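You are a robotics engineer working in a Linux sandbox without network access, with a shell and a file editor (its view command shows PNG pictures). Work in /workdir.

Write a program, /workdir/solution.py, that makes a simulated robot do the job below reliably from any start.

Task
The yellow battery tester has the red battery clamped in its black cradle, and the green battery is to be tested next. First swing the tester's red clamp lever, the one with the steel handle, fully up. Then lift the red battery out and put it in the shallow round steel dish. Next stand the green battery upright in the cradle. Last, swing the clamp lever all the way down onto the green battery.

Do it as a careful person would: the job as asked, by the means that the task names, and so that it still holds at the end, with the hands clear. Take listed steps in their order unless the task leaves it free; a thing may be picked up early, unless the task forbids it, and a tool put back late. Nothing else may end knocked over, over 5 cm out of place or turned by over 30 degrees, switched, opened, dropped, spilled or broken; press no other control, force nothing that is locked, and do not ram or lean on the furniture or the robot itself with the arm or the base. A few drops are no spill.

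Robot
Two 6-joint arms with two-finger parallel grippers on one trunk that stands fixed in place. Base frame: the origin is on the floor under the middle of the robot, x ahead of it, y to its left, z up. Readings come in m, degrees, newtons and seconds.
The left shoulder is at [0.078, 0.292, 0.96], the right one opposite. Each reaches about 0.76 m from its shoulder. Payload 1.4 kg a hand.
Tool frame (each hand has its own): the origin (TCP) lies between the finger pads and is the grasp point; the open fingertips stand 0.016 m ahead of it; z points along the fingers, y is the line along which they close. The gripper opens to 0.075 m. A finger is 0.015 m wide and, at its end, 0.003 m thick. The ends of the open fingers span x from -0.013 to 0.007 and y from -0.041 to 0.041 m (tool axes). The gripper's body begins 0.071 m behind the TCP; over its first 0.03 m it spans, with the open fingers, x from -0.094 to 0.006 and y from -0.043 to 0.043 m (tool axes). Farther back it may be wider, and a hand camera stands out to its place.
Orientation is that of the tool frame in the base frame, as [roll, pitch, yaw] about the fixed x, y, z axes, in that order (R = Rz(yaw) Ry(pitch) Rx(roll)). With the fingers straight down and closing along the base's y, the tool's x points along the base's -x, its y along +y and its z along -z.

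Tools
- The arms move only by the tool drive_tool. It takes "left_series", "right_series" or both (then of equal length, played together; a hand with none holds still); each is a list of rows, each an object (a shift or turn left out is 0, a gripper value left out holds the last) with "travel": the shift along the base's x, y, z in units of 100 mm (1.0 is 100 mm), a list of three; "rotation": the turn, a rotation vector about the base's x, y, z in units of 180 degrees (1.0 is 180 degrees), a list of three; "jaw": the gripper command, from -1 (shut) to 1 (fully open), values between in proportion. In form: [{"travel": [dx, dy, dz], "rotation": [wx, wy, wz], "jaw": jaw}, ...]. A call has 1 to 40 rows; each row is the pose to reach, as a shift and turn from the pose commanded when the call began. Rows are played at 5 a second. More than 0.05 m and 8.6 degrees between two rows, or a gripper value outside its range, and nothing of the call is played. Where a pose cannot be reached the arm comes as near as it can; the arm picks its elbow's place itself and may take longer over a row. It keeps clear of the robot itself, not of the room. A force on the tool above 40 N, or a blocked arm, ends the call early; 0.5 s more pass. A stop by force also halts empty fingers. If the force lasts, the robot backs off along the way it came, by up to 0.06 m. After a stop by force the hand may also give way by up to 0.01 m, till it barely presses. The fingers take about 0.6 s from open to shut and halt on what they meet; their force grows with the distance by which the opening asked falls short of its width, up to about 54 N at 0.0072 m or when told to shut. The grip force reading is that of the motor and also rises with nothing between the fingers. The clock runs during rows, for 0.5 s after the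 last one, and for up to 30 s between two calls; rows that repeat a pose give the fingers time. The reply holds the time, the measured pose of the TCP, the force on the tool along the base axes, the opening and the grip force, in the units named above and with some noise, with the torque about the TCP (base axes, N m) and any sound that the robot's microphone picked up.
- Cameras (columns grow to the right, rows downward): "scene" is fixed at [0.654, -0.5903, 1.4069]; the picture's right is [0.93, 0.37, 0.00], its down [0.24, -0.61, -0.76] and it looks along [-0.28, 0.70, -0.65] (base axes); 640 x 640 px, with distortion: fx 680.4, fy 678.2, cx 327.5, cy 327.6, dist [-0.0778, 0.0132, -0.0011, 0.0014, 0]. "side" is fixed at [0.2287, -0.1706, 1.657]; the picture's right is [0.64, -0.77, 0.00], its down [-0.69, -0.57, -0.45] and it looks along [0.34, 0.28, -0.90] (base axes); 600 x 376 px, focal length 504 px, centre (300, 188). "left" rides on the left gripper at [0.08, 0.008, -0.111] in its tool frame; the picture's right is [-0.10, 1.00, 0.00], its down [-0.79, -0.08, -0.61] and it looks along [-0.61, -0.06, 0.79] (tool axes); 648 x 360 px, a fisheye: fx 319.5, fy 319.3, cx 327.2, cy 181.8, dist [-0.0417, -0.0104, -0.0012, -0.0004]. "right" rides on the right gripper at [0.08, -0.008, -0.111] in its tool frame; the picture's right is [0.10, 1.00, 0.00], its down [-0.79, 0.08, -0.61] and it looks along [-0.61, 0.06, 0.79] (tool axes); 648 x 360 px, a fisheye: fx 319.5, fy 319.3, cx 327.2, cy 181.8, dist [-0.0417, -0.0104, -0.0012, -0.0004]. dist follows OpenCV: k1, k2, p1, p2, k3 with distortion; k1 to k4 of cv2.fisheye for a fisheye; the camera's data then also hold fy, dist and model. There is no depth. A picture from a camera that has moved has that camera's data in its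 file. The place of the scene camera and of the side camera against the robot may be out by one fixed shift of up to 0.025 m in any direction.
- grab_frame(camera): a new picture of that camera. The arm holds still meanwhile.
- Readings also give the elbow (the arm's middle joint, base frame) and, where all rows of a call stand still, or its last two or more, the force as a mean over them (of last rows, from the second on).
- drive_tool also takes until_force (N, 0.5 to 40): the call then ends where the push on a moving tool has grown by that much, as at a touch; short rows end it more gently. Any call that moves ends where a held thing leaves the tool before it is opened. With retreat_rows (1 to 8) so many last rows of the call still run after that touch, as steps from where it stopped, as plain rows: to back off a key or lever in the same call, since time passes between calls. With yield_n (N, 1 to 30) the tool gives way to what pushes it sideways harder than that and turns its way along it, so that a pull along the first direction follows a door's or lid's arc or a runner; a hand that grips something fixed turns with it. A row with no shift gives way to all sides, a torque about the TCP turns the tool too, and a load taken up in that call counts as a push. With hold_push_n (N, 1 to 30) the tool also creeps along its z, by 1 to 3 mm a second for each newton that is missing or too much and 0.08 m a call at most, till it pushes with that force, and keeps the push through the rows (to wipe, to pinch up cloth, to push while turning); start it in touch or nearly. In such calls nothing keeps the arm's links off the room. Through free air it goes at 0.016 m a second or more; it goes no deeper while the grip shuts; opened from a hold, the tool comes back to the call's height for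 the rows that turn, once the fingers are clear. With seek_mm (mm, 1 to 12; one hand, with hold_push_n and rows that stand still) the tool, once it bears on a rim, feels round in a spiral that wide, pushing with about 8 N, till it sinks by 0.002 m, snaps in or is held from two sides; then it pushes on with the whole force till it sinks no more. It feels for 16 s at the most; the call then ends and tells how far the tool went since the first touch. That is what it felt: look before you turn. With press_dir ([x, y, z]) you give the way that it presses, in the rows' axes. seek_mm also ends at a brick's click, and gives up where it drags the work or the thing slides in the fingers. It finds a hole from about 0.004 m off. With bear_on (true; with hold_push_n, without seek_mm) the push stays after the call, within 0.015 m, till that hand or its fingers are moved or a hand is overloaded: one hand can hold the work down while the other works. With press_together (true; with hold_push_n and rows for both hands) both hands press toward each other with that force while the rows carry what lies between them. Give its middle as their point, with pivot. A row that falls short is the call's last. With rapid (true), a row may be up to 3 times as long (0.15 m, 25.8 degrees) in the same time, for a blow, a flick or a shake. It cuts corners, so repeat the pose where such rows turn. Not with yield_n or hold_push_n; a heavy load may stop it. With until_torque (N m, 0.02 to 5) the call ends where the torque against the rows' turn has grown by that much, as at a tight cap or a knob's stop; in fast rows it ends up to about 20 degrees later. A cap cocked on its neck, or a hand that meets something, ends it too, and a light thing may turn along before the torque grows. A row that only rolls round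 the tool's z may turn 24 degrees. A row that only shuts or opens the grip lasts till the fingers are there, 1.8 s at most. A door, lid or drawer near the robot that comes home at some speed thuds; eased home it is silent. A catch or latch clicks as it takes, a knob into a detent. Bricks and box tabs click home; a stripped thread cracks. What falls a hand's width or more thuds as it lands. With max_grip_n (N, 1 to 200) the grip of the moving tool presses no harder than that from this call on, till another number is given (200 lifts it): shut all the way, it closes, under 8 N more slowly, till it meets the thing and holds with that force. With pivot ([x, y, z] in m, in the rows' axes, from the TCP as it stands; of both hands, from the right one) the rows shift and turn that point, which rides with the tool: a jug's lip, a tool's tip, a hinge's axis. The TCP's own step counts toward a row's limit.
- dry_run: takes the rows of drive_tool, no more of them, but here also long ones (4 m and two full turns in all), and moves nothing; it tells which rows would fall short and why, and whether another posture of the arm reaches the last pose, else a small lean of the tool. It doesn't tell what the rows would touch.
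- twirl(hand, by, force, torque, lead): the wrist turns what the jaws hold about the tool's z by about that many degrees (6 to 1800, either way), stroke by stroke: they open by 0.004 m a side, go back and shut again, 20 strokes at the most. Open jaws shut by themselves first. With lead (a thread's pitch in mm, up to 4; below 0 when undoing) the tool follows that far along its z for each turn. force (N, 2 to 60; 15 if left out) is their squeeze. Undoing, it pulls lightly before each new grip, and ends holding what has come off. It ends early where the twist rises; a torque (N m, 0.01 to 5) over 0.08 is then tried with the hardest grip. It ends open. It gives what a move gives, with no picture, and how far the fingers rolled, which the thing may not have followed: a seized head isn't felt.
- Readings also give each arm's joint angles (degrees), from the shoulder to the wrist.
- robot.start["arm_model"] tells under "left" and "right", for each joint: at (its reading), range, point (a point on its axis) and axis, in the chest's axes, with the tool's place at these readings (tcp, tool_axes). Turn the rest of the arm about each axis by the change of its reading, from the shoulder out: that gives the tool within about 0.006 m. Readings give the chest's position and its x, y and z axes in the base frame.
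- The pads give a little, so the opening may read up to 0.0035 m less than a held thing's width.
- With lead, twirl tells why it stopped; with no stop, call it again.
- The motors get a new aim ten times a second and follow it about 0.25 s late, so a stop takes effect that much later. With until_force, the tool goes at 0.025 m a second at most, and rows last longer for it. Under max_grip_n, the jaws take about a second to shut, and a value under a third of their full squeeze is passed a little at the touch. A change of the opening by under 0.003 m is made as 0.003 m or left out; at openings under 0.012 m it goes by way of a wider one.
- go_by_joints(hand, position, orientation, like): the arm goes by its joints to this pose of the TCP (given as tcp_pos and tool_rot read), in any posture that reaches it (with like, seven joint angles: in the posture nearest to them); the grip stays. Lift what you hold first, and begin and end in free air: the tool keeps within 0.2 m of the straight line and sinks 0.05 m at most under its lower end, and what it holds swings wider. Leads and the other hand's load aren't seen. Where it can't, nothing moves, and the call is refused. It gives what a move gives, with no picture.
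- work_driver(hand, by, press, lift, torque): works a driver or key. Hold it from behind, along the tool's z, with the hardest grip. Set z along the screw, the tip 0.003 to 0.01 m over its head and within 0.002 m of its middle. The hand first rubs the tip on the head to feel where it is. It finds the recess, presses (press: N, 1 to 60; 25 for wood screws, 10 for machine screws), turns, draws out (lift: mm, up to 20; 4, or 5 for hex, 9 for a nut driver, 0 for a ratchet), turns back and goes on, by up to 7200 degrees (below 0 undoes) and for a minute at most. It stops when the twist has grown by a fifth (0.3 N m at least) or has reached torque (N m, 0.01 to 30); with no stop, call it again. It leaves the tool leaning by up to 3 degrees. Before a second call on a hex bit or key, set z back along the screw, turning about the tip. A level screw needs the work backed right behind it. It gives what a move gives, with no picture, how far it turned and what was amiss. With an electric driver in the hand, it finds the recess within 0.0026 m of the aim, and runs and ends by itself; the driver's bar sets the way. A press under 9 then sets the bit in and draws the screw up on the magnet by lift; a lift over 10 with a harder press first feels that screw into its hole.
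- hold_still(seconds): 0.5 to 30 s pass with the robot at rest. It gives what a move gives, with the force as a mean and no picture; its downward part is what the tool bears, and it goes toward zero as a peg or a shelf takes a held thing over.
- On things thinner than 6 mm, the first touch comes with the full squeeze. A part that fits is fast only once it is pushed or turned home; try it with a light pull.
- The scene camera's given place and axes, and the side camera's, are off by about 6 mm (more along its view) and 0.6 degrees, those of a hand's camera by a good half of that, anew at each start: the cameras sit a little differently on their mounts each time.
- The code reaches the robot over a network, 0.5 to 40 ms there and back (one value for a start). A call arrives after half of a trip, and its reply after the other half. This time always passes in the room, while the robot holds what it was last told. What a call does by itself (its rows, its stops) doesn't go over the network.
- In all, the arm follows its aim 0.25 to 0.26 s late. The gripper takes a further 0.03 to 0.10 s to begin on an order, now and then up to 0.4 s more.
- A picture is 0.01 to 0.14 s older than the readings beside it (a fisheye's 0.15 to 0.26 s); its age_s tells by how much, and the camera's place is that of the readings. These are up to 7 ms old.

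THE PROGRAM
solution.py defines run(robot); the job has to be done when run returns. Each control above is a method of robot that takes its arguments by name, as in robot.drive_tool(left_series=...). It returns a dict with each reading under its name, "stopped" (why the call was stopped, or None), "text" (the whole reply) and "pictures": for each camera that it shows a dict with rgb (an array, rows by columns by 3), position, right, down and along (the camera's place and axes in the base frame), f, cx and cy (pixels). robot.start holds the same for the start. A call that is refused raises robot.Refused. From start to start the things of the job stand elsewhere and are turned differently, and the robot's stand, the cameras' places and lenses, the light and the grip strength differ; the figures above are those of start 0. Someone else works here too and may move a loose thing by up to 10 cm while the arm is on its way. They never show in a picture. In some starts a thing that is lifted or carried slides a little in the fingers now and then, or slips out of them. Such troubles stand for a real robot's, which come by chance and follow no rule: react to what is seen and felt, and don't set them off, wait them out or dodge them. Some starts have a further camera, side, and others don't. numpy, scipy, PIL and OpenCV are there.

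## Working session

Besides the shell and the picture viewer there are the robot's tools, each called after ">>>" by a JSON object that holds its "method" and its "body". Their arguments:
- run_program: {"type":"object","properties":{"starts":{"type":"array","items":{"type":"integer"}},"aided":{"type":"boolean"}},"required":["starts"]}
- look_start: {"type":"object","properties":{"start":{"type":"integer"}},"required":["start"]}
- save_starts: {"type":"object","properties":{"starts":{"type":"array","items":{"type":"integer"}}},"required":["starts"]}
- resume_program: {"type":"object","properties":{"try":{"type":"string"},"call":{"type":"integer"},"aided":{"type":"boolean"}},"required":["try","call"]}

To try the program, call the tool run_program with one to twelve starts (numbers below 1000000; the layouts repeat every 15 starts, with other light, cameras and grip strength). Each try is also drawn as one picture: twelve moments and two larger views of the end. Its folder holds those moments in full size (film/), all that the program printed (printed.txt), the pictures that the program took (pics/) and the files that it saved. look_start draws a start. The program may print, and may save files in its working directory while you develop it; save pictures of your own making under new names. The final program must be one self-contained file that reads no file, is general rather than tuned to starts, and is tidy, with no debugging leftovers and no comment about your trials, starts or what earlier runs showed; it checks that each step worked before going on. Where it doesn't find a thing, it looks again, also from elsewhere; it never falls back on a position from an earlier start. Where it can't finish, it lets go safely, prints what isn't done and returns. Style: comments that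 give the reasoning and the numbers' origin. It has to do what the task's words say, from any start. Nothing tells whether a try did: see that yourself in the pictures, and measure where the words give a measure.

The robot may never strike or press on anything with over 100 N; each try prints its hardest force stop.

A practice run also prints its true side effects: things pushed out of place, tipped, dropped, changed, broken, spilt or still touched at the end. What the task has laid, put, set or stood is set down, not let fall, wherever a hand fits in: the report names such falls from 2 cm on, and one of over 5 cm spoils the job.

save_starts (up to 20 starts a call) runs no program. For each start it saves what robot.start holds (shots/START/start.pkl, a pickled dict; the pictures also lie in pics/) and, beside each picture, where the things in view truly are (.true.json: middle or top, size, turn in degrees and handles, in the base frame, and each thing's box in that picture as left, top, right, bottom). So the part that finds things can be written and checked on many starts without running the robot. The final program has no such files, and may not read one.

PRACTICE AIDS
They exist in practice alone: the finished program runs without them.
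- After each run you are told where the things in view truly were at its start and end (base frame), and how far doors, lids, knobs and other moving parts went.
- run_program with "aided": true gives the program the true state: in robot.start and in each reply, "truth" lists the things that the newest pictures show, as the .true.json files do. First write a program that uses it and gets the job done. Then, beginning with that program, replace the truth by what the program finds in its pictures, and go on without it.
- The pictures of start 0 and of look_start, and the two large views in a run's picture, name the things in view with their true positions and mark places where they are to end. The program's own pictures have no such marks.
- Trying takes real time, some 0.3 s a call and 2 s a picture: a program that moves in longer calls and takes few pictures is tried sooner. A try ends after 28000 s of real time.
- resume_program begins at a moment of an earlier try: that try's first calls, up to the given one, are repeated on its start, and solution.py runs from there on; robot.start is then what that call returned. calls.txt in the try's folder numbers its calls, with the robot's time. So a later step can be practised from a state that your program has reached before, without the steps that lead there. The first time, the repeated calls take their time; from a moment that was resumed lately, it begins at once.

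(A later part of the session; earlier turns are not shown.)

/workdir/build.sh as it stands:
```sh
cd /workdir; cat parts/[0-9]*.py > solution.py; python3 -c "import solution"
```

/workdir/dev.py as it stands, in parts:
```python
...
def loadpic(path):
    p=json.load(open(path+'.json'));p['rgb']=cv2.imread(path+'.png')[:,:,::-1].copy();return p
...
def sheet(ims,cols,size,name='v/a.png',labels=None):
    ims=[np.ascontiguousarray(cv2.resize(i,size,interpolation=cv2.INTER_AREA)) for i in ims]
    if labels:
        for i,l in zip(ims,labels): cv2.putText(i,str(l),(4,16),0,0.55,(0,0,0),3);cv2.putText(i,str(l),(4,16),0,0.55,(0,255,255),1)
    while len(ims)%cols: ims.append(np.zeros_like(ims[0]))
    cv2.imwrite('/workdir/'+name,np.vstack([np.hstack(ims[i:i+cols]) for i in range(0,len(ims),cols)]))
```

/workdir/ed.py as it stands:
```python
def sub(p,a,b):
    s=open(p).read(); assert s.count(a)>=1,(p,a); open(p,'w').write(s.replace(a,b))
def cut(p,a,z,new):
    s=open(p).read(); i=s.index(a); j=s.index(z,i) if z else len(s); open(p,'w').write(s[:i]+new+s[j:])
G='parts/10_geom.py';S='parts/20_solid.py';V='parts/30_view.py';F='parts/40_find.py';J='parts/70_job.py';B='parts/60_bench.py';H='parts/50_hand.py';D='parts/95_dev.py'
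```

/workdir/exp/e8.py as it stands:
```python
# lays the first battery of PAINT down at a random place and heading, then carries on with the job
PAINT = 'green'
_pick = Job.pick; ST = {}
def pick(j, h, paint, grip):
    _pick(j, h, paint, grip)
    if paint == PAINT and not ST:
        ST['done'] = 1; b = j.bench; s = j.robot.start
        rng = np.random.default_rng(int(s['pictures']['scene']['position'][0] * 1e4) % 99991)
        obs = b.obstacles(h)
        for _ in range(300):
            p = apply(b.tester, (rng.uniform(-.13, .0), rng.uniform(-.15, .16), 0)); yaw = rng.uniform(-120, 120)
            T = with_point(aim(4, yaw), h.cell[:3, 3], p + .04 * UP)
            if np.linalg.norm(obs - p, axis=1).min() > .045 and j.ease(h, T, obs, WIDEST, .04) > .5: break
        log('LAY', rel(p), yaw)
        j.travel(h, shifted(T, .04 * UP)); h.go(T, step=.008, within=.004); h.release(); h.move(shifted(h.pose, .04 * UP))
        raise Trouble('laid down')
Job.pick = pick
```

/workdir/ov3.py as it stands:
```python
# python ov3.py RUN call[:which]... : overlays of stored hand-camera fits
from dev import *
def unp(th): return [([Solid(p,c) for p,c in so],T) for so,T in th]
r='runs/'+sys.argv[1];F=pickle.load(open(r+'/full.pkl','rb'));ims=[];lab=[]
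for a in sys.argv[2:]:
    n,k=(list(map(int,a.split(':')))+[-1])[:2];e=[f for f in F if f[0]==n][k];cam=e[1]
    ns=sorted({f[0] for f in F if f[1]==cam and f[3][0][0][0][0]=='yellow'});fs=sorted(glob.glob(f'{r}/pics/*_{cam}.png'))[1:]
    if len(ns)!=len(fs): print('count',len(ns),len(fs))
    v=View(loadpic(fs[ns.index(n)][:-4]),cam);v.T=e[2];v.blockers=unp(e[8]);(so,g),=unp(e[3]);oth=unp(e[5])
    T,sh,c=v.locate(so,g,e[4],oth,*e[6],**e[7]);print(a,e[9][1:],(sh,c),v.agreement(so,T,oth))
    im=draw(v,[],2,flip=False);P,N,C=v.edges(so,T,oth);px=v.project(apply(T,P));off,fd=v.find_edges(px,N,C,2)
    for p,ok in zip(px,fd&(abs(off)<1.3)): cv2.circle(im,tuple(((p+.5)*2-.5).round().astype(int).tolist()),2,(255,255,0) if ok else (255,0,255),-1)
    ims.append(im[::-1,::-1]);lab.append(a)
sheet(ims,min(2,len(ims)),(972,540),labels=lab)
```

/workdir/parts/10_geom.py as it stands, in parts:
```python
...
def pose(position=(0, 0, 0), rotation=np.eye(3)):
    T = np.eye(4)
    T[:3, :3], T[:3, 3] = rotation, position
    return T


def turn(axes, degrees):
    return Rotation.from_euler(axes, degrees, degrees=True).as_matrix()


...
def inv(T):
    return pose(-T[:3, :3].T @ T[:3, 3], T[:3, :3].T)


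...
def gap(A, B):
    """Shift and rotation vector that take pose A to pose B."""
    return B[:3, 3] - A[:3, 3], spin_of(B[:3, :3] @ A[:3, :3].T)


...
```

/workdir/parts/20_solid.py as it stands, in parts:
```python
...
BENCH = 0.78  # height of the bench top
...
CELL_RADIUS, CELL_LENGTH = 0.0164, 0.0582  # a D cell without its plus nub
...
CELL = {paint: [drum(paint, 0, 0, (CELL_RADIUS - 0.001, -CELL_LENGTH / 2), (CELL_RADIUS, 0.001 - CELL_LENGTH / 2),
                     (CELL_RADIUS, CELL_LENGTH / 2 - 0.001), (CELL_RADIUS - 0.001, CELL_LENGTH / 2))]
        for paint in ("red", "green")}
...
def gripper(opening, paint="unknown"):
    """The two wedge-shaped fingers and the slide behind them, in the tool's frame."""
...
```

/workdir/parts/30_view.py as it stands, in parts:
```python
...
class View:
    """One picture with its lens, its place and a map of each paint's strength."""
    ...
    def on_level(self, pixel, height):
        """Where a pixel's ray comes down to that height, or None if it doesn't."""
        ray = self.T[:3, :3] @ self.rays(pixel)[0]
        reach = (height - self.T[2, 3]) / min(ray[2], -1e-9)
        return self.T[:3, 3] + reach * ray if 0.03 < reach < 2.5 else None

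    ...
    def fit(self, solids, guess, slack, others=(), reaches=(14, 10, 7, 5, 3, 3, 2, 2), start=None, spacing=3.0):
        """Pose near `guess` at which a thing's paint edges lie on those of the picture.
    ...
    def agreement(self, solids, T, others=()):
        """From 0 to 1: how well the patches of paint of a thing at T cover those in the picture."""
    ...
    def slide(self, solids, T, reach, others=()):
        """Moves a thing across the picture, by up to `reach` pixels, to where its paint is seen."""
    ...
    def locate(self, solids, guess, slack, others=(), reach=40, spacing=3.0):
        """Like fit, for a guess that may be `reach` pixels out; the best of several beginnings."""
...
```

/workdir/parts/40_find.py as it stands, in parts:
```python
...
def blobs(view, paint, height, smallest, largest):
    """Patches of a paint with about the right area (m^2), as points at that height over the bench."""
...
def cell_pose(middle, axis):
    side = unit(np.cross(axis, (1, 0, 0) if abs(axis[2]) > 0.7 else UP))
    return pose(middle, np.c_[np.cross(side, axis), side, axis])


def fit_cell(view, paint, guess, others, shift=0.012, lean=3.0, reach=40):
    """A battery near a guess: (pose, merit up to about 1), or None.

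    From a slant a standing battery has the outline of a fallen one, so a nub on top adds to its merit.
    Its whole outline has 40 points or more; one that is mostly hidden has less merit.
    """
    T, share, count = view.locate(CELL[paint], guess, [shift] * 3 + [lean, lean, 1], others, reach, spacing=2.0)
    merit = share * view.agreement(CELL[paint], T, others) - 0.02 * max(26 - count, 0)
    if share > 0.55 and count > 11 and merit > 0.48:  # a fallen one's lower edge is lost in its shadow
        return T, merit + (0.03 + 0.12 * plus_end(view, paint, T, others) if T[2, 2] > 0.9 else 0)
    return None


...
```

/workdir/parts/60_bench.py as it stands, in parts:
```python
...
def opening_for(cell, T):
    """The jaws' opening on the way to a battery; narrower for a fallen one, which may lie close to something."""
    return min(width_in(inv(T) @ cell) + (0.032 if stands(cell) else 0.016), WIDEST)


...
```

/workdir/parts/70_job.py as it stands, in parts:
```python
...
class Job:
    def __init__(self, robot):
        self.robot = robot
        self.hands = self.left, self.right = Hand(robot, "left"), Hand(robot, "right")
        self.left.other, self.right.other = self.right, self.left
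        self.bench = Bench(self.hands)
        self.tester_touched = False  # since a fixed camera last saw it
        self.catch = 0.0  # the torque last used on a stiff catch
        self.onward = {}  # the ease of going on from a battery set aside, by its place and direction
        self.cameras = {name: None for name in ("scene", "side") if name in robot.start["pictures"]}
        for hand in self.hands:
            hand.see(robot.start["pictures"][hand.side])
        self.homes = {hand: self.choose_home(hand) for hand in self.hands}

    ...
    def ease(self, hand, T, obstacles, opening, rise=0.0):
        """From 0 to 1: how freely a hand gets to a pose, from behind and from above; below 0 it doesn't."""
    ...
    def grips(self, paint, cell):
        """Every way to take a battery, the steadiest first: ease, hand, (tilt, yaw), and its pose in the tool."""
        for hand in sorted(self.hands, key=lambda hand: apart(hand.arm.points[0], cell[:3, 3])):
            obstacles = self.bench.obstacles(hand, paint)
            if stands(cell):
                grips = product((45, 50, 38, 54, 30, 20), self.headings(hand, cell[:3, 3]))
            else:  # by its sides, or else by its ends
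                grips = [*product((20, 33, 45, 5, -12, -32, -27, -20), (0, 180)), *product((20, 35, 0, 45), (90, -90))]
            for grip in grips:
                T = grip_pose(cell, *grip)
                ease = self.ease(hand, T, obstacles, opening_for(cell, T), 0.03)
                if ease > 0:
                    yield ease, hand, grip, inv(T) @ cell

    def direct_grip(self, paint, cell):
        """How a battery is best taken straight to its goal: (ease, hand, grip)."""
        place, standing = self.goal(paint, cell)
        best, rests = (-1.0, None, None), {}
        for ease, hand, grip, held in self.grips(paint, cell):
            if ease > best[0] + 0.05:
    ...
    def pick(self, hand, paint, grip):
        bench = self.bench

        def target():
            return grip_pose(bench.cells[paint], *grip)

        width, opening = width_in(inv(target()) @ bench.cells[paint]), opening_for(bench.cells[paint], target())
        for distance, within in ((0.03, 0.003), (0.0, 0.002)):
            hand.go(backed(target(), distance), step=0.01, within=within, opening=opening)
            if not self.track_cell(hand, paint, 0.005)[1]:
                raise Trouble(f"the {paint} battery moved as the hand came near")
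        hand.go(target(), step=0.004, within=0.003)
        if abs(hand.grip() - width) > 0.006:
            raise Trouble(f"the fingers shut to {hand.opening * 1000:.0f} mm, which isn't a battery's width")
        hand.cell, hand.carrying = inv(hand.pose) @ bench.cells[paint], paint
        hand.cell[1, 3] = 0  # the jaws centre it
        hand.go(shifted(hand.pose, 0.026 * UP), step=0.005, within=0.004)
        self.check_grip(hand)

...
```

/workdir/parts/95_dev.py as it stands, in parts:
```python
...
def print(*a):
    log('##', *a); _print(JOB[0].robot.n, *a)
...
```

```bash
cd /workdir && python ov3.py 027_start43 207 && grep -n "^ *20[0-9] \|^ *21[0-2] " runs/027_start43/log.txt | cut -c1-220 | head -30; grep -n "def sheet" -A12 dev.py; ls runs/032_start212 runs/032_start212/pics | head -150 | tr '\n' ' '
```

```text
207 (0.57, 114) (0.57, 114) 0.7592766356734624
343:     200 left loc tester sh 1.00 n 264 d [-5.4 -0.7  3.3] [ 0.7 -2.1  0.3]  LEV 99.2 TES [0.618, 0.07, 0.826] -90.0 t0 B[0.517, -0.114, 0.814] t0 B[0.447, 0.062, 0.796] t90
344:     200 left loc green sh 1.00 n 125 d [-0.6  0.2 -1.6] [ 1.3  0.3 -1.1] 
346:   202 t518 l move [-193.3  -60.9   61.4] err [ 0.1 -0.6 -0. ] [-0.2 -0.1 -0.7] F [-0.  3.  1.] My 0.01 op 75.0 str 
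347:     203 left loc tester sh 0.95 n 94 d [-3.8 -4.7 -7.5] [-4.1  1.5  1.1]  LEV 99.2 TES [0.618, 0.07, 0.826] -90.0 t0 B[0.517, -0.114, 0.814] t0 B[0.447, 0.062, 0.796] t90
348:     203 left loc green sh 0.74 n 115 d [-0.8  4.   0. ] [-0.6 -0.1 -0.5] 
350:   204 t520 l move [-172.7  -52.9   41.3] err [ 0.7 -0.9  1. ] [ 0.1 -0.1 -0.1] F [-2.  2.  0.] My 0.00 op 75.0 str 
351:     205 left loc tester sh 0.89 n 75 d [0.6 2.7 1.4] [-0.  -0.1  0.1]  LEV 99.2 TES [0.618, 0.07, 0.826] -90.0 t0 B[0.517, -0.114, 0.814] t0 B[0.447, 0.062, 0.796] t90
352:     205 left loc green sh 0.72 n 126 d [ 1.4  0.  -0.4] [-0.2 -0.   0.1] 
353:   206 t522 l move [-151.5  -48.2   18. ] err [-0.4 -0.1 -0.6] [-0.  -0.3 -0. ] F [-3.  2.  1.] My 0.05 op 75.0 str 
354:     207 left loc tester sh 0.91 n 20 d [-1.7  0.8  0.7] [ 0.5 -0.2 -0.1]  LEV 99.2 TES [0.618, 0.07, 0.826] -90.0 t0 B[0.517, -0.114, 0.814] t0 B[0.447, 0.062, 0.796] t90
355:     207 left loc green sh 0.57 n 114 d [-0.3  0.5  0.3] [0.5 0.1 0.1] 
359:   208 t525 l move [-181.3  -51.8   58.4] err [-1.9  1.7  0.2] [0.  0.2 0.3] F [ 2. -1. -1.] My 0.05 op 75.0 str 
360:   210 t536 l move [-346.4  305.3  250. ] err [ 0.6 -0.3 -0. ] [-0.4  0.2 -0. ] F [-2. -2. -2.] My -0.02 op 75.0 str 
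361:     211 scene loc tester sh 0.98 n 255 d [-0. -0. -0.] [-0.  0. -0.]  LEV 99.2 B[0.517, -0.114, 0.814] t0 B[0.447, 0.062, 0.796] t90
362:     211 lever scene [98.08, 0.95]  LEV 99.2 B[0.517, -0.114, 0.814] t0 B[0.447, 0.062, 0.796] t90
363:     211 scene loc red sh 0.00 n 0 d [0. 0. 0.] [ 0. -0.  0.] 
365:     211 scene loc red sh 1.00 n 70 d [-0.1  0.1 -0.3] [-0.  0. -0.] 
366:     211 scene loc green sh 0.00 n 0 d [0. 0. 0.] [0. 0. 0.] 
368:     211 scene loc green sh 1.00 n 69 d [-1.8 -2.1 -1.2] [-0.2 -0.   0.3] 
369:     211 dish scene [ -84.9 -225.4    0. ] 0.67
29:def sheet(ims,cols,size,name='v/a.png',labels=None):
30-    ims=[np.ascontiguousarray(cv2.resize(i,size,interpolation=cv2.INTER_AREA)) for i in ims]
31-    if labels:
32-        for i,l in zip(ims,labels): cv2.putText(i,str(l),(4,16),0,0.55,(0,0,0),3);cv2.putText(i,str(l),(4,16),0,0.55,(0,255,255),1)
33-    while len(ims)%cols: ims.append(np.zeros_like(ims[0]))
34-    cv2.imwrite('/workdir/'+name,np.vstack([np.hstack(ims[i:i+cols]) for i in range(0,len(ims),cols)]))
runs/032_start212: calls.txt film film.png pics printed.txt solution.py  runs/032_start212/pics: 000_left.json 000_left.png 000_right.json 000_right.png 000_scene.json 000_scene.png 000_side.json 000_side.png 006_scene.json 006_scene.png 007_side.json 007_side.png 010_left.json 010_left.png 012_left.json 012_left.png 015_left.json 015_left.png 018_left.json 018_left.png 020_left.json 020_left.png 032_scene.json 032_scene.png 033_left.json 033_left.png 037_right.json 037_right.png 039_right.json 039_right.png 042_right.json 042_right.png 044_right.json 044_right.png 050_left.json 050_left.png 053_left.json 053_left.png 080_scene.json 080_scene.png 084_left.json 084_left.png 087_left.json 087_left.png 090_left.json 090_left.png 099_scene.json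 099_scene.png 100_left.json 100_left.png 102_left.json 102_left.png 106_left.json 106_left.png 115_scene.json 115_scene.png 116_left.json 116_left.png 118_left.json 118_left.png 120_left.json 120_left.png 130_scene.json 130_scene.png 131_left.json 131_left.png 133_left.json 133_left.png 135_left.json 135_left.png 145_scene.json 145_scene.png 146_left.json 146_left.png 149_scene.json 149_scene.png 153_right.json 153_right.png 155_right.json 155_right.png 157_right.json 157_right.png 163_right.json 163_right.png 166_right.json 166_right.png 167_scene.json 167_scene.png 181_scene.json 181_scene.png 183_left.json 183_left.png 185_left.json 185_left.png 188_left.json 188_left.png 192_left.json 192_left.png 196_scene.json 196_scene.png 199_left.json 199_left.png 202_left.json 202_left.png 204_left.json 204_left.png 207_left.json 207_left.png 211_left.json 211_left.png 215_left.json 215_left.png 217_left.json 217_left.png 233_scene.json 233_scene.png 236_left.json 236_left.png 239_left.json 239_left.png 241_left.json 241_left.png 243_left.json 243_left.png 246_scene.json 246_scene.png 249_left.json 249_left.png 252_left.json 252_left.png 254_left.json 254_left.png 256_left.json 256_left.png 259_scene.json 259_scene.png 262_left.json 262_left.png 265_left.json 265_left.png 267_left.json 
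```

View /workdir/v/a.png

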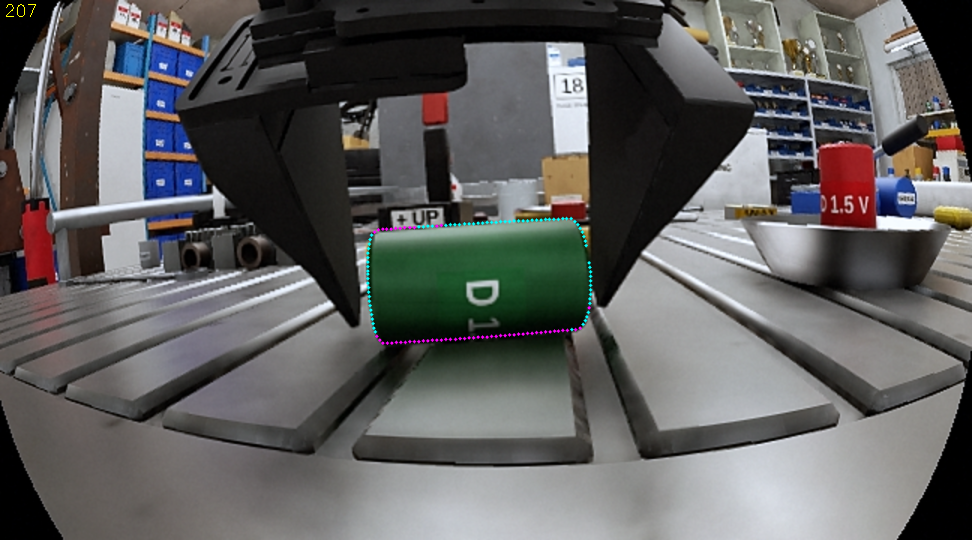

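```bash
cd /workdir && ls runs/032_start212/pics | grep png | sed -n 58,200p | tr '\n' ' '; python -c "
from dev import *
r='runs/032_start212/pics/'
fs=['243_left','256_left','233_scene','217_left']
sheet([cv2.imread(r+f+'.png')[::-1,::-1] if 'left' in f else cv2.imread(r+f+'.png') for f in fs],2,(648,360),labels=fs)
"; sed -n '175,232p' runs/032_start212/calls.txt | cut -c1-150
```

```text
233_scene.png 236_left.png 239_left.png 241_left.png 243_left.png 246_scene.png 249_left.png 252_left.png 254_left.png 256_left.png 259_scene.png 262_left.png 265_left.png 267_left.png 269_left.png 272_scene.png 275_left.png 277_left.png 280_left.png 283_left.png 286_scene.png 289_left.png 291_left.png 293_left.png 295_left.png 299_scene.png 302_left.png 304_left.png 307_left.png 309_left.png 313_scene.png 316_left.png 321_left.png 323_left.png 325_left.png 328_scene.png 331_left.png 333_left.png 347_scene.png 350_left.png 352_left.png 354_left.png 356_left.png 365_scene.png 368_left.png 370_left.png 372_left.png 374_left.png 378_left.png 381_left.png 384_left.png 387_left.png 390_left.png 396_left.png 409_scene.png 412_left.png 414_left.png 416_left.png 424_scene.png 425_left.png 427_left.png 429_left.png 438_scene.png 439_left.png 441_left.png 443_left.png 451_scene.png 452_left.png 454_left.png 457_left.png 470_scene.png 472_left.png 474_left.png 476_left.png 499_scene.png 175 418.1 s grab_frame
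176 419.9 s drive_tool
177 421.3 s drive_tool
178 423.4 s drive_tool
179 423.4 s grab_frame
180 433.1 s drive_tool
181 439.0 s drive_tool
182 439.0 s grab_frame
183 441.9 s drive_tool
184 441.9 s grab_frame
185 443.6 s drive_tool
186 445.2 s drive_tool
187 446.5 s drive_tool
188 447.8 s drive_tool
189 449.2 s drive_tool
190 450.5 s drive_tool
191 451.8 s drive_tool
192 453.1 s drive_tool
193 454.3 s drive_tool
194 455.6 s drive_tool
195 457.9 s drive_tool
196 460.1 s drive_tool
197 469.0 s drive_tool
198 475.5 s drive_tool
199 475.5 s grab_frame
200 490.7 s drive_tool
201 493.0 s drive_tool
202 493.0 s grab_frame
203 506.7 s drive_tool
204 506.7 s grab_frame
205 509.2 s drive_tool
206 509.2 s grab_frame
207 511.2 s drive_tool
208 511.2 s grab_frame
209 514.5 s drive_tool
210 522.7 s drive_tool
211 522.7 s grab_frame
212 537.6 s drive_tool
213 540.0 s drive_tool
214 540.0 s grab_frame
215 553.3 s drive_tool
216 553.3 s grab_frame
217 555.8 s drive_tool
218 555.8 s grab_frame
219 557.6 s drive_tool
220 557.6 s grab_frame
221 561.1 s drive_tool
222 569.3 s drive_tool
223 569.3 s grab_frame
224 584.4 s drive_tool
225 586.7 s drive_tool
226 586.7 s grab_frame
227 600.4 s drive_tool
228 600.4 s grab_frame
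229 602.8 s drive_tool
230 602.8 s grab_frame
231 604.8 s drive_tool
232 604.8 s grab_frame
```

View /workdir/v/a.png

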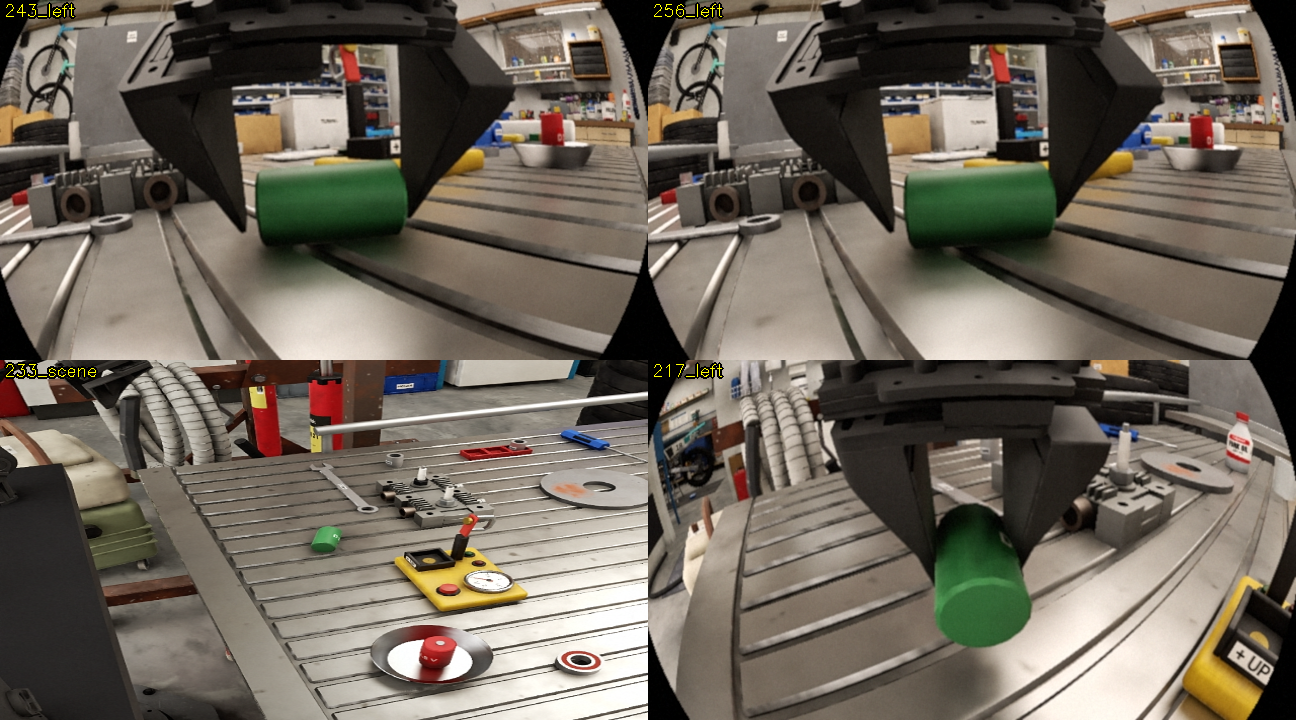

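```bash
cd /workdir && cat > p1.py <<'EOF'
from ed import *
sub(F, '''    Its whole outline has 40 points or more; one that is mostly hidden has less merit.
    """''', '''    Its whole outline has 40 points or more; one that is mostly hidden has less merit.
    A fallen one's lower edge, up to 40 % of the outline, is lost in its shadow; from close by the rest will do.
    """''')
sub(F, '''    merit = share * view.agreement(CELL[paint], T, others) - 0.02 * max(26 - count, 0)
    if share > 0.55 and count > 11 and merit > 0.48:  # a fallen one's lower edge is lost in its shadow
''', '''    agreement = view.agreement(CELL[paint], T, others)
    merit = share * agreement - 0.02 * max(26 - count, 0)
    if (share > 0.55 and count > 11 and merit > 0.48) or (share > 0.42 and count > 80 and agreement > 0.62):
''')
sub(J, '''        self.onward = {}  # the ease of going on from a battery set aside, by its place and direction
''', '''        self.onward = {}  # the ease of going on from a battery set aside, by its place and direction
        self.misses = []  # (hand, pose) of grips that were begun but got no hold of a battery
''')
sub(J, '''                ease = self.ease(hand, T, obstacles, opening_for(cell, T), 0.03)
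                if ease > 0:
                    yield ease, hand, grip, inv(T) @ cell
''', '''                ease = self.ease(hand, T, obstacles, opening_for(cell, T), 0.03)
                if ease > 0:
                    yield ease * 0.4 ** self.missed(hand, T), hand, grip, inv(T) @ cell

    def missed(self, hand, T):
        """How often a hand has failed with much the same grip; that makes another one the better choice."""
        gaps = [gap(T, P) for tried, P in self.misses if tried is hand]
        return sum(np.linalg.norm(shift) < 0.02 and np.linalg.norm(by) < np.radians(12) for shift, by in gaps)
''')
sub(J, '''        for distance, within in ((0.03, 0.003), (0.0, 0.002)):
''', '''        self.misses.append((hand, target()))
        for distance, within in ((0.03, 0.003), (0.0, 0.002)):
''')
sub(J, '''        hand.cell, hand.carrying = inv(hand.pose) @ bench.cells[paint], paint
''', '''        self.misses.pop()
        hand.cell, hand.carrying = inv(hand.pose) @ bench.cells[paint], paint
''')
EOF
python p1.py && sh build.sh; cat > t212.py <<'EOF'
from dev import *
import json
for f in ['241','243','254','256','269','283','295','309','325','356']:
    p=loadpic(f'runs/032_start212/pics/{f}_left'); v=View(p,'left')
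    mount=pose((0.08,0.008,-0.111),Rotation.from_matrix(np.array([[-0.10,1,0],[-0.79,-0.08,-0.61],[-0.61,-0.06,0.79]]).T).as_matrix())
    H=v.T@inv(mount); T,sh,c=v.fit(gripper(.075,'dark'),H,[.004]*3+[.3]*3,reaches=(24,12,8,6,4,3,2,2)); v.blockers=[(gripper(.075),T)]
    best=None
    for px,_ in blobs(v,'green',0.025,0.0002,0.005):
        for a in range(0,180,20):
            m=v.on_level(px,BENCH+CELL_RADIUS); G=v.slide(CELL['green'],cell_pose(m,turn('z',a)[:,0]),25,[])
            T2,s,n=v.locate(CELL['green'],G,[.012]*3+[8,8,1],[],15,spacing=2.0); ag=v.agreement(CELL['green'],T2,[])
            if best is None or s*ag>best[0]*best[2]: best=(round(s,2),n,round(ag,2))
    print(f,round(sh,2),best)
EOF
python t212.py
```

```text
241 0.92 (0.49, 83, np.float64(0.77))
243 0.83 None
254 0.95 (0.62, 108, np.float64(0.8))
256 0.85 (0.31, 67, np.float64(0.57))
269 0.84 None
283 0.81 None
295 0.82 None
309 0.82 None
325 0.44 (0.93, 152, np.float64(0.95))
356 0.41 (0.87, 181, np.float64(0.94))
```

```bash
cd /workdir && cat parts/[0-9]*.py exp/e8.py > solution.py && python -c "import solution" && echo ok; cat lv.sh
```

```text
ok
# sh lv.sh RUN FROM TO : compact lever-phase log
python - "$@" <<'P'
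import sys,re
run,a,b=sys.argv[1],int(sys.argv[2]),int(sys.argv[3]);n=0;last=''
for l in open(f'/workdir/runs/{run}/log.txt'):
    l=l.rstrip();m=re.match(r'\s*(?:SURVEY )?(\d+) ',l)
    if m:n=int(m.group(1))
    if not a<=n<=b: continue
    l=re.sub(r' B\[.*','',l); l=re.sub(r'\s+',' ',l)
    if 'lever right None' in l or 'face_lever' in l or 'leave_lever' in l: continue
    m=re.search(r' TES.*',l)
    if m:
        if m.group(0)==last: l=l[:m.start()]
        last=m.group(0)
    if ' move ' in l and len(sys.argv)<5:
        if 'op 74' in l or 'op 75' in l or 'op 35' in l or 'op 36' in l: continue
    print(l[:190])
P
```

>>> {"method": "run_program", "body": {"starts": [43,45,47,212,36,39,40,41], "aided": true}}

```text
start 43: the program ran to its end; ended at 689 s after 299 calls; force stops 0; side effects: none; picture: runs/033_start43/film.png
truly, at the start (base frame, m): battery tester contact arm middle [0.609, 0.111, 0.884], turned to 1.2 degrees (shut 0.0, open 100.0); torch battery middle [0.599, 0.111, 0.837], turned -90.0 degrees; steel parts dish middle [0.51, -0.11, 0.793], turned -90.0 degrees; torch battery middle [0.6, 0.23, 0.81], turned -90.0 degrees; battery tester cradle top [0.599, 0.111, 0.807], turned -90.0 degrees; dry ball bearing middle [0.65, -0.17, 0.787], turned -90.0 degrees; sanding block middle [0.64, -0.53, 0.797], turned -90.0 degrees; bearing packer lid middle [0.746, -0.275, 0.827], turned to -0.0 degrees (shut 0.0, open 100.0); bearing packer lever middle [0.748, -0.375, 0.876], turned to -0.0 degrees (shut 0.0, open 14.0); bearing packer middle [0.77, -0.32, 0.809], turned -90.0 degrees; battery tester test button middle [0.587, 0.027, 0.811], slid to -0.0 (shut 0.0, open 0.005); battery tester middle [0.62, 0.067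, 0.826], turned -90.0 degrees; combination spanner middle [0.61, 0.432, 0.783], turned -90.0 degrees; polishing pad middle [0.75, -0.53, 0.794]; new spark plug middle [0.71, 0.275, 0.829], turned -90.0 degrees
truly, at the end (base frame, m): battery tester contact arm middle [0.614, 0.115, 0.884], turned to 1.2 degrees (shut 0.0, open 100.0); torch battery middle [0.515, -0.115, 0.814], turned -141.0 degrees; steel parts dish middle [0.51, -0.11, 0.793], turned -90.0 degrees; torch battery middle [0.607, 0.115, 0.837], turned -169.0 degrees; battery tester cradle top [0.605, 0.115, 0.807], turned -90.0 degrees; combination spanner middle [0.61, 0.432, 0.783], turned -90.0 degrees
truly, parts that move: battery tester contact arm turns from 0 (shut) to 100 (open) degrees: 1.2 at the start, 0.8 to 100 on the way, 1.2 at the end; bearing packer lid turns from 0 (shut) to 100 (open) degrees: -0 at the start, -0 to -0 on the way, -0 at the end; bearing packer lever turns from 0 (shut) to 14 (open) degrees: -0 at the start, -0 to -0 on the way, -0 at the end; battery tester test button slides from 0 (shut) to 5 (open) mm: -0 at the start, -0 to -0 on the way, -0 at the end
4 Step: swing the lever up
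61 Step: swing the lever up
105 Step: put the red battery in the dish
131 Step: stand the green battery in the cradle
147 Trouble: laid down
150 Step: stand the green battery in the cradle
186 Step: stand the green battery in the cradle
214 Step: stand the green battery in the cradle
250 Step: swing the lever down
299 Done: the red battery is in the dish, and the green one is clamped in the cradle.

start 45: the program ran to its end; ended at 762 s after 329 calls; force stops 0; side effects: none; picture: runs/033_start45/film.png
truly, at the start (base frame, m): battery tester contact arm middle [0.609, 0.074, 0.884], turned to 1.2 degrees (shut 0.0, open 100.0); torch battery middle [0.6, 0.074, 0.837], turned -90.0 degrees; steel parts dish middle [0.511, -0.183, 0.793], turned -167.0 degrees; torch battery middle [0.601, 0.168, 0.81], turned -99.0 degrees; battery tester cradle top [0.6, 0.074, 0.807], turned -90.0 degrees; battery tester test button middle [0.587, -0.01, 0.811], slid to -0.0 (shut 0.0, open 0.005); battery tester middle [0.621, 0.03, 0.826], turned -90.0 degrees
truly, at the end (base frame, m): battery tester contact arm middle [0.604, 0.081, 0.884], turned to 1.2 degrees (shut 0.0, open 100.0); torch battery middle [0.521, -0.183, 0.814], turned -94.0 degrees; steel parts dish middle [0.511, -0.183, 0.793], turned -167.0 degrees; torch battery middle [0.597, 0.079, 0.837], turned -124.0 degrees; battery tester cradle top [0.595, 0.081, 0.807], turned -89.0 degrees; combination spanner middle [0.61, 0.395, 0.783], turned -90.0 degrees
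truly, parts that move: battery tester contact arm turns from 0 (shut) to 100 (open) degrees: 1.2 at the start, 0.9 to 100 on the way, 1.2 at the end; battery tester test button slides from 0 (shut) to 5 (open) mm: -0 at the start, -0 to -0 on the way, -0 at the end; bearing packer lid turns from 0 (shut) to 100 (open) degrees: -0 at the start, -0 to -0 on the way, -0 at the end; bearing packer lever turns from 0 (shut) to 14 (open) degrees: -0 at the start, -0 to -0 on the way, -0 at the end
4 Step: swing the lever up
58 Step: swing the lever up
115 Step: put the red battery in the dish
143 Step: stand the green battery in the cradle
163 Trouble: laid down
166 Step: stand the green battery in the cradle
197 Step: stand the green battery in the cradle
225 Step: stand the green battery in the cradle
269 Step: swing the lever down
329 Done: the red battery is in the dish, and the green one is clamped in the cradle.

start 47: the program ran to its end; ended at 1032 s after 411 calls; force stops 0; side effects: none; picture: runs/033_start47/film.png
truly, at the start (base frame, m): battery tester contact arm middle [0.559, -0.039, 0.884], turned to 1.2 degrees (shut 0.0, open 100.0); torch battery middle [0.549, -0.039, 0.837], turned -90.0 degrees; steel parts dish middle [0.46, -0.26, 0.793], turned -90.0 degrees; torch battery middle [0.55, 0.08, 0.81], turned -90.0 degrees; battery tester cradle top [0.549, -0.039, 0.807], turned -90.0 degrees; battery tester test button middle [0.537, -0.123, 0.811], slid to -0.0 (shut 0.0, open 0.005); battery tester middle [0.57, -0.083, 0.826], turned -90.0 degrees; dry ball bearing middle [0.6, -0.32, 0.787], turned -90.0 degrees; combination spanner middle [0.56, 0.282, 0.783], turned -90.0 degrees
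truly, at the end (base frame, m): battery tester contact arm middle [0.569, -0.031, 0.884], turned to 1.2 degrees (shut 0.0, open 100.0); torch battery middle [0.468, -0.261, 0.814], turned -84.0 degrees; steel parts dish middle [0.46, -0.26, 0.793], turned -90.0 degrees; torch battery middle [0.562, -0.031, 0.837], turned -46.0 degrees; battery tester cradle top [0.559, -0.031, 0.807], turned -89.0 degrees; combination spanner middle [0.56, 0.282, 0.783], turned -90.0 degrees; dry ball bearing middle [0.6, -0.32, 0.787], turned -90.0 degrees
truly, parts that move: battery tester contact arm turns from 0 (shut) to 100 (open) degrees: 1.2 at the start, 0.5 to 100 on the way, 1.2 at the end; battery tester test button slides from 0 (shut) to 5 (open) mm: -0 at the start, -0 to -0 on the way, -0 at the end; bearing packer lid turns from 0 (shut) to 100 (open) degrees: -0 at the start, -0 to -0 on the way, -0 at the end; bearing packer lever turns from 0 (shut) to 14 (open) degrees: -0 at the start, -0 to -0 on the way, -0 at the end
4 Step: swing the lever up
59 Step: swing the lever up
121 Step: put the red battery in the dish
147 Step: stand the green battery in the cradle
156 Trouble: the green battery left the fingers
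160 Step: stand the green battery in the cradle
177 Trouble: laid down
180 Step: stand the green battery in the cradle
218 Step: stand the green battery in the cradle
226 Trouble: the green battery moved as the hand came near
229 Step: stand the green battery in the cradle
260 Step: stand the green battery in the cradle
293 Step: stand the green battery in the cradle
326 Step: swing the lever down
385 Step: swing the lever down
411 Done: the red battery is in the dish, and the green one is clamped in the cradle.

start 212: the program ran to its end; ended at 912 s after 365 calls; force stops 0; side effects: none; picture: runs/033_start212/film.png
truly, at the start (base frame, m): battery tester contact arm middle [0.559, -0.039, 0.884], turned to 1.2 degrees (shut 0.0, open 100.0); torch battery middle [0.549, -0.039, 0.837], turned -90.0 degrees; steel parts dish middle [0.46, -0.26, 0.793], turned -90.0 degrees; torch battery middle [0.55, 0.08, 0.81], turned -90.0 degrees; battery tester cradle top [0.549, -0.039, 0.807], turned -90.0 degrees; battery tester test button middle [0.537, -0.123, 0.811], slid to -0.0 (shut 0.0, open 0.005); battery tester middle [0.57, -0.083, 0.826], turned -90.0 degrees; dry ball bearing middle [0.6, -0.32, 0.787], turned -90.0 degrees; combination spanner middle [0.56, 0.282, 0.783], turned -90.0 degrees
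truly, at the end (base frame, m): battery tester contact arm middle [0.553, -0.03, 0.884], turned to 1.2 degrees (shut 0.0, open 100.0); torch battery middle [0.462, -0.265, 0.814], turned -85.0 degrees; steel parts dish middle [0.46, -0.26, 0.793], turned -90.0 degrees; torch battery middle [0.546, -0.029, 0.837], turned 16.0 degrees; battery tester cradle top [0.544, -0.03, 0.807], turned -89.0 degrees; combination spanner middle [0.56, 0.282, 0.783], turned -90.0 degrees
truly, parts that move: battery tester contact arm turns from 0 (shut) to 100 (open) degrees: 1.2 at the start, 0.9 to 100 on the way, 1.2 at the end; battery tester test button slides from 0 (shut) to 5 (open) mm: -0 at the start, -0 to -0 on the way, -0 at the end; bearing packer lid turns from 0 (shut) to 100 (open) degrees: -0 at the start, -0 to -0 on the way, -0 at the end; bearing packer lever turns from 0 (shut) to 14 (open) degrees: -0 at the start, -0 to -0 on the way, -0 at the end
5 Step: swing the lever up
62 Step: swing the lever up
120 Step: put the red battery in the dish
148 Step: stand the green battery in the cradle
163 Trouble: laid down
166 Step: stand the green battery in the cradle
193 Step: stand the green battery in the cradle
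208 Trouble: the green battery left the fingers
212 Step: stand the green battery in the cradle
239 Step: stand the green battery in the cradle
268 Step: stand the green battery in the cradle
306 Step: swing the lever down
365 Done: the red battery is in the dish, and the green one is clamped in the cradle.

start 36: the program ran to its end; ended at 456 s after 190 calls; force stops 0; side effects: none; picture: runs/033_start36/film.png
truly, at the start (base frame, m): battery tester contact arm middle [0.459, 0.118, 0.884], turned to 1.1 degrees (shut 0.0, open 100.0); torch battery middle [0.449, 0.118, 0.837], turned -90.0 degrees; steel parts dish middle [0.287, -0.153, 0.793], turned 179.0 degrees; torch battery middle [0.376, 0.11, 0.81], turned 9.0 degrees; battery tester cradle top [0.45, 0.118, 0.807], turned -90.0 degrees; battery tester test button middle [0.437, 0.034, 0.811], slid to -0.0 (shut 0.0, open 0.005); new spark plug middle [0.56, 0.282, 0.829], turned -90.0 degrees; battery tester middle [0.471, 0.074, 0.826], turned -90.0 degrees; old spark plug middle [0.56, 0.372, 0.829], turned -90.0 degrees; cylinder head middle [0.56, 0.327, 0.799], turned -90.0 degrees; combination spanner middle [0.46, 0.439, 0.783], turned -90.0 degrees; dry ball bearing middle [0.5, -0.163, 0.787], turned -90.0 degrees; socket middle [0.58, 0.46, 0.797], turned -90.0 degrees; bearing packer lid middle [0.596, -0.268, 0.827], turned to -0.0 degrees (shut 0.0, open 100.0)
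truly, at the end (base frame, m): battery tester contact arm middle [0.466, 0.117, 0.884], turned to 1.2 degrees (shut 0.0, open 100.0); torch battery middle [0.295, -0.146, 0.814], turned -151.0 degrees; steel parts dish middle [0.287, -0.153, 0.793], turned 179.0 degrees; torch battery middle [0.459, 0.116, 0.837], turned 34.0 degrees; battery tester cradle top [0.457, 0.117, 0.807], turned -91.0 degrees; combination spanner middle [0.46, 0.439, 0.783], turned -90.0 degrees; sanding block middle [0.49, -0.58, 0.797], turned -90.0 degrees; old spark plug middle [0.56, 0.372, 0.829], turned -90.0 degrees; bearing packer lever middle [0.598, -0.368, 0.876], turned to -0.0 degrees (shut 0.0, open 14.0); new spark plug middle [0.56, 0.282, 0.829], turned -90.0 degrees; cylinder head middle [0.56, 0.327, 0.799], turned -90.0 degrees; socket middle [0.58, 0.46, 0.797], turned -90.0 degrees; bearing packer lid middle [0.596, -0.268, 0.827], turned to -0.0 degrees (shut 0.0, open 100.0); dry ball bearing middle [0.5, -0.163, 0.787], turned -90.0 degrees; bearing packer middle [0.62, -0.313, 0.809], turned -90.0 degrees; polishing pad middle [0.6, -0.58, 0.794]
truly, parts that move: battery tester contact arm turns from 0 (shut) to 100 (open) degrees: 1.1 at the start, 1.1 to 100 on the way, 1.2 at the end; battery tester test button slides from 0 (shut) to 5 (open) mm: -0 at the start, -0 to -0 on the way, -0 at the end; bearing packer lid turns from 0 (shut) to 100 (open) degrees: -0 at the start, -0 to -0 on the way, -0 at the end; bearing packer lever turns from 0 (shut) to 14 (open) degrees: -0 at the start, -0 to -0 on the way, -0 at the end
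4 Step: swing the lever up
45 Step: swing the lever up
77 Step: put the red battery in the dish
105 Step: stand the green battery in the cradle
121 Trouble: laid down
124 Step: stand the green battery in the cradle
158 Step: swing the lever down
190 Done: the red battery is in the dish, and the green one is clamped in the cradle.

start 39: the program ran to its end; ended at 564 s after 251 calls; force stops 0; side effects: none; picture: runs/033_start39/film.png
truly, at the start (base frame, m): battery tester contact arm middle [0.559, 0.161, 0.884], turned to 1.2 degrees (shut 0.0, open 100.0); torch battery middle [0.549, 0.161, 0.837], turned -90.0 degrees; steel parts dish middle [0.46, -0.06, 0.793], turned -90.0 degrees; torch battery middle [0.55, 0.28, 0.81], turned -90.0 degrees; battery tester cradle top [0.549, 0.161, 0.807], turned -90.0 degrees; sanding block middle [0.59, -0.48, 0.797], turned -90.0 degrees; dry ball bearing middle [0.6, -0.12, 0.787], turned -90.0 degrees; bearing packer lever middle [0.698, -0.325, 0.876], turned to -0.0 degrees (shut 0.0, open 14.0); bearing packer lid middle [0.696, -0.225, 0.827], turned to -0.0 degrees (shut 0.0, open 100.0); bearing packer middle [0.72, -0.27, 0.809], turned -90.0 degrees; battery tester test button middle [0.537, 0.077, 0.811], slid to -0.0 (shut 0.0, open 0.005); polishing pad middle [0.7, -0.48, 0.794]; battery tester middle [0.57, 0.117, 0.826], turned -90.0 degrees; scouring pad middle [0.65, -0.59, 0.795]
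truly, at the end (base frame, m): battery tester contact arm middle [0.557, 0.162, 0.884], turned to 1.2 degrees (shut 0.0, open 100.0); torch battery middle [0.466, -0.064, 0.814], turned -148.0 degrees; steel parts dish middle [0.46, -0.06, 0.793], turned -90.0 degrees; torch battery middle [0.551, 0.163, 0.837], turned -88.0 degrees; battery tester cradle top [0.548, 0.162, 0.807], turned -90.0 degrees; combination spanner middle [0.56, 0.482, 0.783], turned -90.0 degrees; sanding block middle [0.59, -0.48, 0.797], turned -90.0 degrees; old spark plug middle [0.66, 0.415, 0.829], turned -90.0 degrees; new spark plug middle [0.66, 0.325, 0.829], turned -90.0 degrees
truly, parts that move: battery tester contact arm turns from 0 (shut) to 100 (open) degrees: 1.2 at the start, 0.9 to 100 on the way, 1.2 at the end; bearing packer lever turns from 0 (shut) to 14 (open) degrees: -0 at the start, -0 to -0 on the way, -0 at the end; bearing packer lid turns from 0 (shut) to 100 (open) degrees: -0 at the start, -0 to -0 on the way, -0 at the end; battery tester test button slides from 0 (shut) to 5 (open) mm: -0 at the start, -0 to -0 on the way, -0 at the end
4 Step: swing the lever up
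61 Step: swing the lever up
93 Step: put the red battery in the dish
120 Step: stand the green battery in the cradle
135 Trouble: laid down
139 Step: stand the green battery in the cradle
166 Step: stand the green battery in the cradle
204 Step: swing the lever down
251 Done: the red battery is in the dish, and the green one is clamped in the cradle.

start 40: the program ran to its end; ended at 547 s after 231 calls; force stops 0; side effects: none; picture: runs/033_start40/film.png
truly, at the start (base frame, m): battery tester contact arm middle [0.509, 0.178, 0.884], turned to 1.1 degrees (shut 0.0, open 100.0); torch battery middle [0.499, 0.178, 0.837], turned -90.0 degrees; steel parts dish middle [0.294, -0.092, 0.793], turned 12.0 degrees; torch battery middle [0.47, 0.325, 0.81], turned -173.0 degrees; battery tester cradle top [0.5, 0.178, 0.807], turned -90.0 degrees; bearing packer lever middle [0.648, -0.308, 0.876], turned to -0.0 degrees (shut 0.0, open 14.0); dry ball bearing middle [0.55, -0.103, 0.787], turned -90.0 degrees; bearing packer lid middle [0.646, -0.208, 0.827], turned to -0.0 degrees (shut 0.0, open 100.0); sanding block middle [0.54, -0.53, 0.797], turned -90.0 degrees; bearing packer middle [0.67, -0.253, 0.809], turned -90.0 degrees; battery tester test button middle [0.487, 0.094, 0.811], slid to -0.0 (shut 0.0, open 0.005); battery tester middle [0.521, 0.134, 0.826], turned -90.0 degrees; polishing pad middle [0.65, -0.53, 0.794]; new spark plug middle [0.61, 0.342, 0.829], turned -90.0 degrees; combination spanner middle [0.51, 0.499, 0.783], turned -90.0 degrees; scouring pad middle [0.6, -0.64, 0.795]
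truly, at the end (base frame, m): battery tester contact arm middle [0.508, 0.182, 0.884], turned to 1.2 degrees (shut 0.0, open 100.0); torch battery middle [0.298, -0.092, 0.814], turned -149.0 degrees; steel parts dish middle [0.294, -0.092, 0.793], turned 12.0 degrees; torch battery middle [0.501, 0.182, 0.837], turned 165.0 degrees; battery tester cradle top [0.499, 0.182, 0.807], turned -90.0 degrees; combination spanner middle [0.51, 0.499, 0.783], turned -90.0 degrees; sanding block middle [0.54, -0.53, 0.797], turned -90.0 degrees; old spark plug middle [0.61, 0.432, 0.829], turned -90.0 degrees; new spark plug middle [0.61, 0.342, 0.829], turned -90.0 degrees; cylinder head middle [0.61, 0.387, 0.799], turned -90.0 degrees; bearing packer lever middle [0.648, -0.308, 0.876], turned to -0.0 degrees (shut 0.0, open 14.0); socket middle [0.63, 0.51, 0.797], turned -90.0 degrees
truly, parts that move: battery tester contact arm turns from 0 (shut) to 100 (open) degrees: 1.1 at the start, 0.9 to 100 on the way, 1.2 at the end; bearing packer lever turns from 0 (shut) to 14 (open) degrees: -0 at the start, -0 to -0 on the way, -0 at the end; bearing packer lid turns from 0 (shut) to 100 (open) degrees: -0 at the start, -0 to -0 on the way, -0 at the end; battery tester test button slides from 0 (shut) to 5 (open) mm: -0 at the start, -0 to -0 on the way, -0 at the end
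4 Step: swing the lever up
44 Step: swing the lever up
75 Step: put the red battery in the dish
102 Step: stand the green battery in the cradle
118 Trouble: laid down
121 Step: stand the green battery in the cradle
151 Step: stand the green battery in the cradle
188 Step: swing the lever down
231 Done: the red battery is in the dish, and the green one is clamped in the cradle.

start 41: the program ran to its end; ended at 488 s after 200 calls; force stops 0; side effects: none; picture: runs/033_start41/film.png
truly, at the start (base frame, m): battery tester contact arm middle [0.509, 0.061, 0.884], turned to 1.2 degrees (shut 0.0, open 100.0); torch battery middle [0.499, 0.061, 0.837], turned -90.0 degrees; steel parts dish middle [0.41, -0.16, 0.793], turned -90.0 degrees; torch battery middle [0.5, 0.18, 0.81], turned -90.0 degrees; battery tester cradle top [0.499, 0.061, 0.807], turned -90.0 degrees; battery tester test button middle [0.487, -0.023, 0.811], slid to -0.0 (shut 0.0, open 0.005); battery tester middle [0.52, 0.017, 0.826], turned -90.0 degrees; new spark plug middle [0.61, 0.225, 0.829], turned -90.0 degrees; combination spanner middle [0.51, 0.382, 0.783], turned -90.0 degrees; dry ball bearing middle [0.55, -0.22, 0.787], turned -90.0 degrees; old spark plug middle [0.61, 0.315, 0.829], turned -90.0 degrees; cylinder head middle [0.61, 0.27, 0.799], turned -90.0 degrees
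truly, at the end (base frame, m): battery tester contact arm middle [0.51, 0.066, 0.884], turned to 1.2 degrees (shut 0.0, open 100.0); torch battery middle [0.412, -0.164, 0.814], turned -133.0 degrees; steel parts dish middle [0.41, -0.16, 0.793], turned -90.0 degrees; torch battery middle [0.503, 0.065, 0.837], turned -114.0 degrees; battery tester cradle top [0.501, 0.066, 0.807], turned -90.0 degrees; combination spanner middle [0.51, 0.382, 0.783], turned -90.0 degrees; old spark plug middle [0.61, 0.315, 0.829], turned -90.0 degrees; socket middle [0.63, 0.46, 0.797], turned -90.0 degrees; cylinder head middle [0.61, 0.27, 0.799], turned -90.0 degrees; new spark plug middle [0.61, 0.225, 0.829], turned -90.0 degrees
truly, parts that move: battery tester contact arm turns from 0 (shut) to 100 (open) degrees: 1.2 at the start, 1 to 100 on the way, 1.2 at the end; battery tester test button slides from 0 (shut) to 5 (open) mm: -0 at the start, -0 to -0 on the way, -0 at the end; bearing packer lever turns from 0 (shut) to 14 (open) degrees: -0 at the start, -0 to -0 on the way, -0 at the end; bearing packer lid turns from 0 (shut) to 100 (open) degrees: -0 at the start, -0 to -0 on the way, -0 at the end
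5 Step: swing the lever up
43 Step: swing the lever up
74 Step: put the red battery in the dish
100 Step: stand the green battery in the cradle
118 Trouble: laid down
121 Step: stand the green battery in the cradle
155 Step: swing the lever down
200 Done: the red battery is in the dish, and the green one is clamped in the cradle.
```

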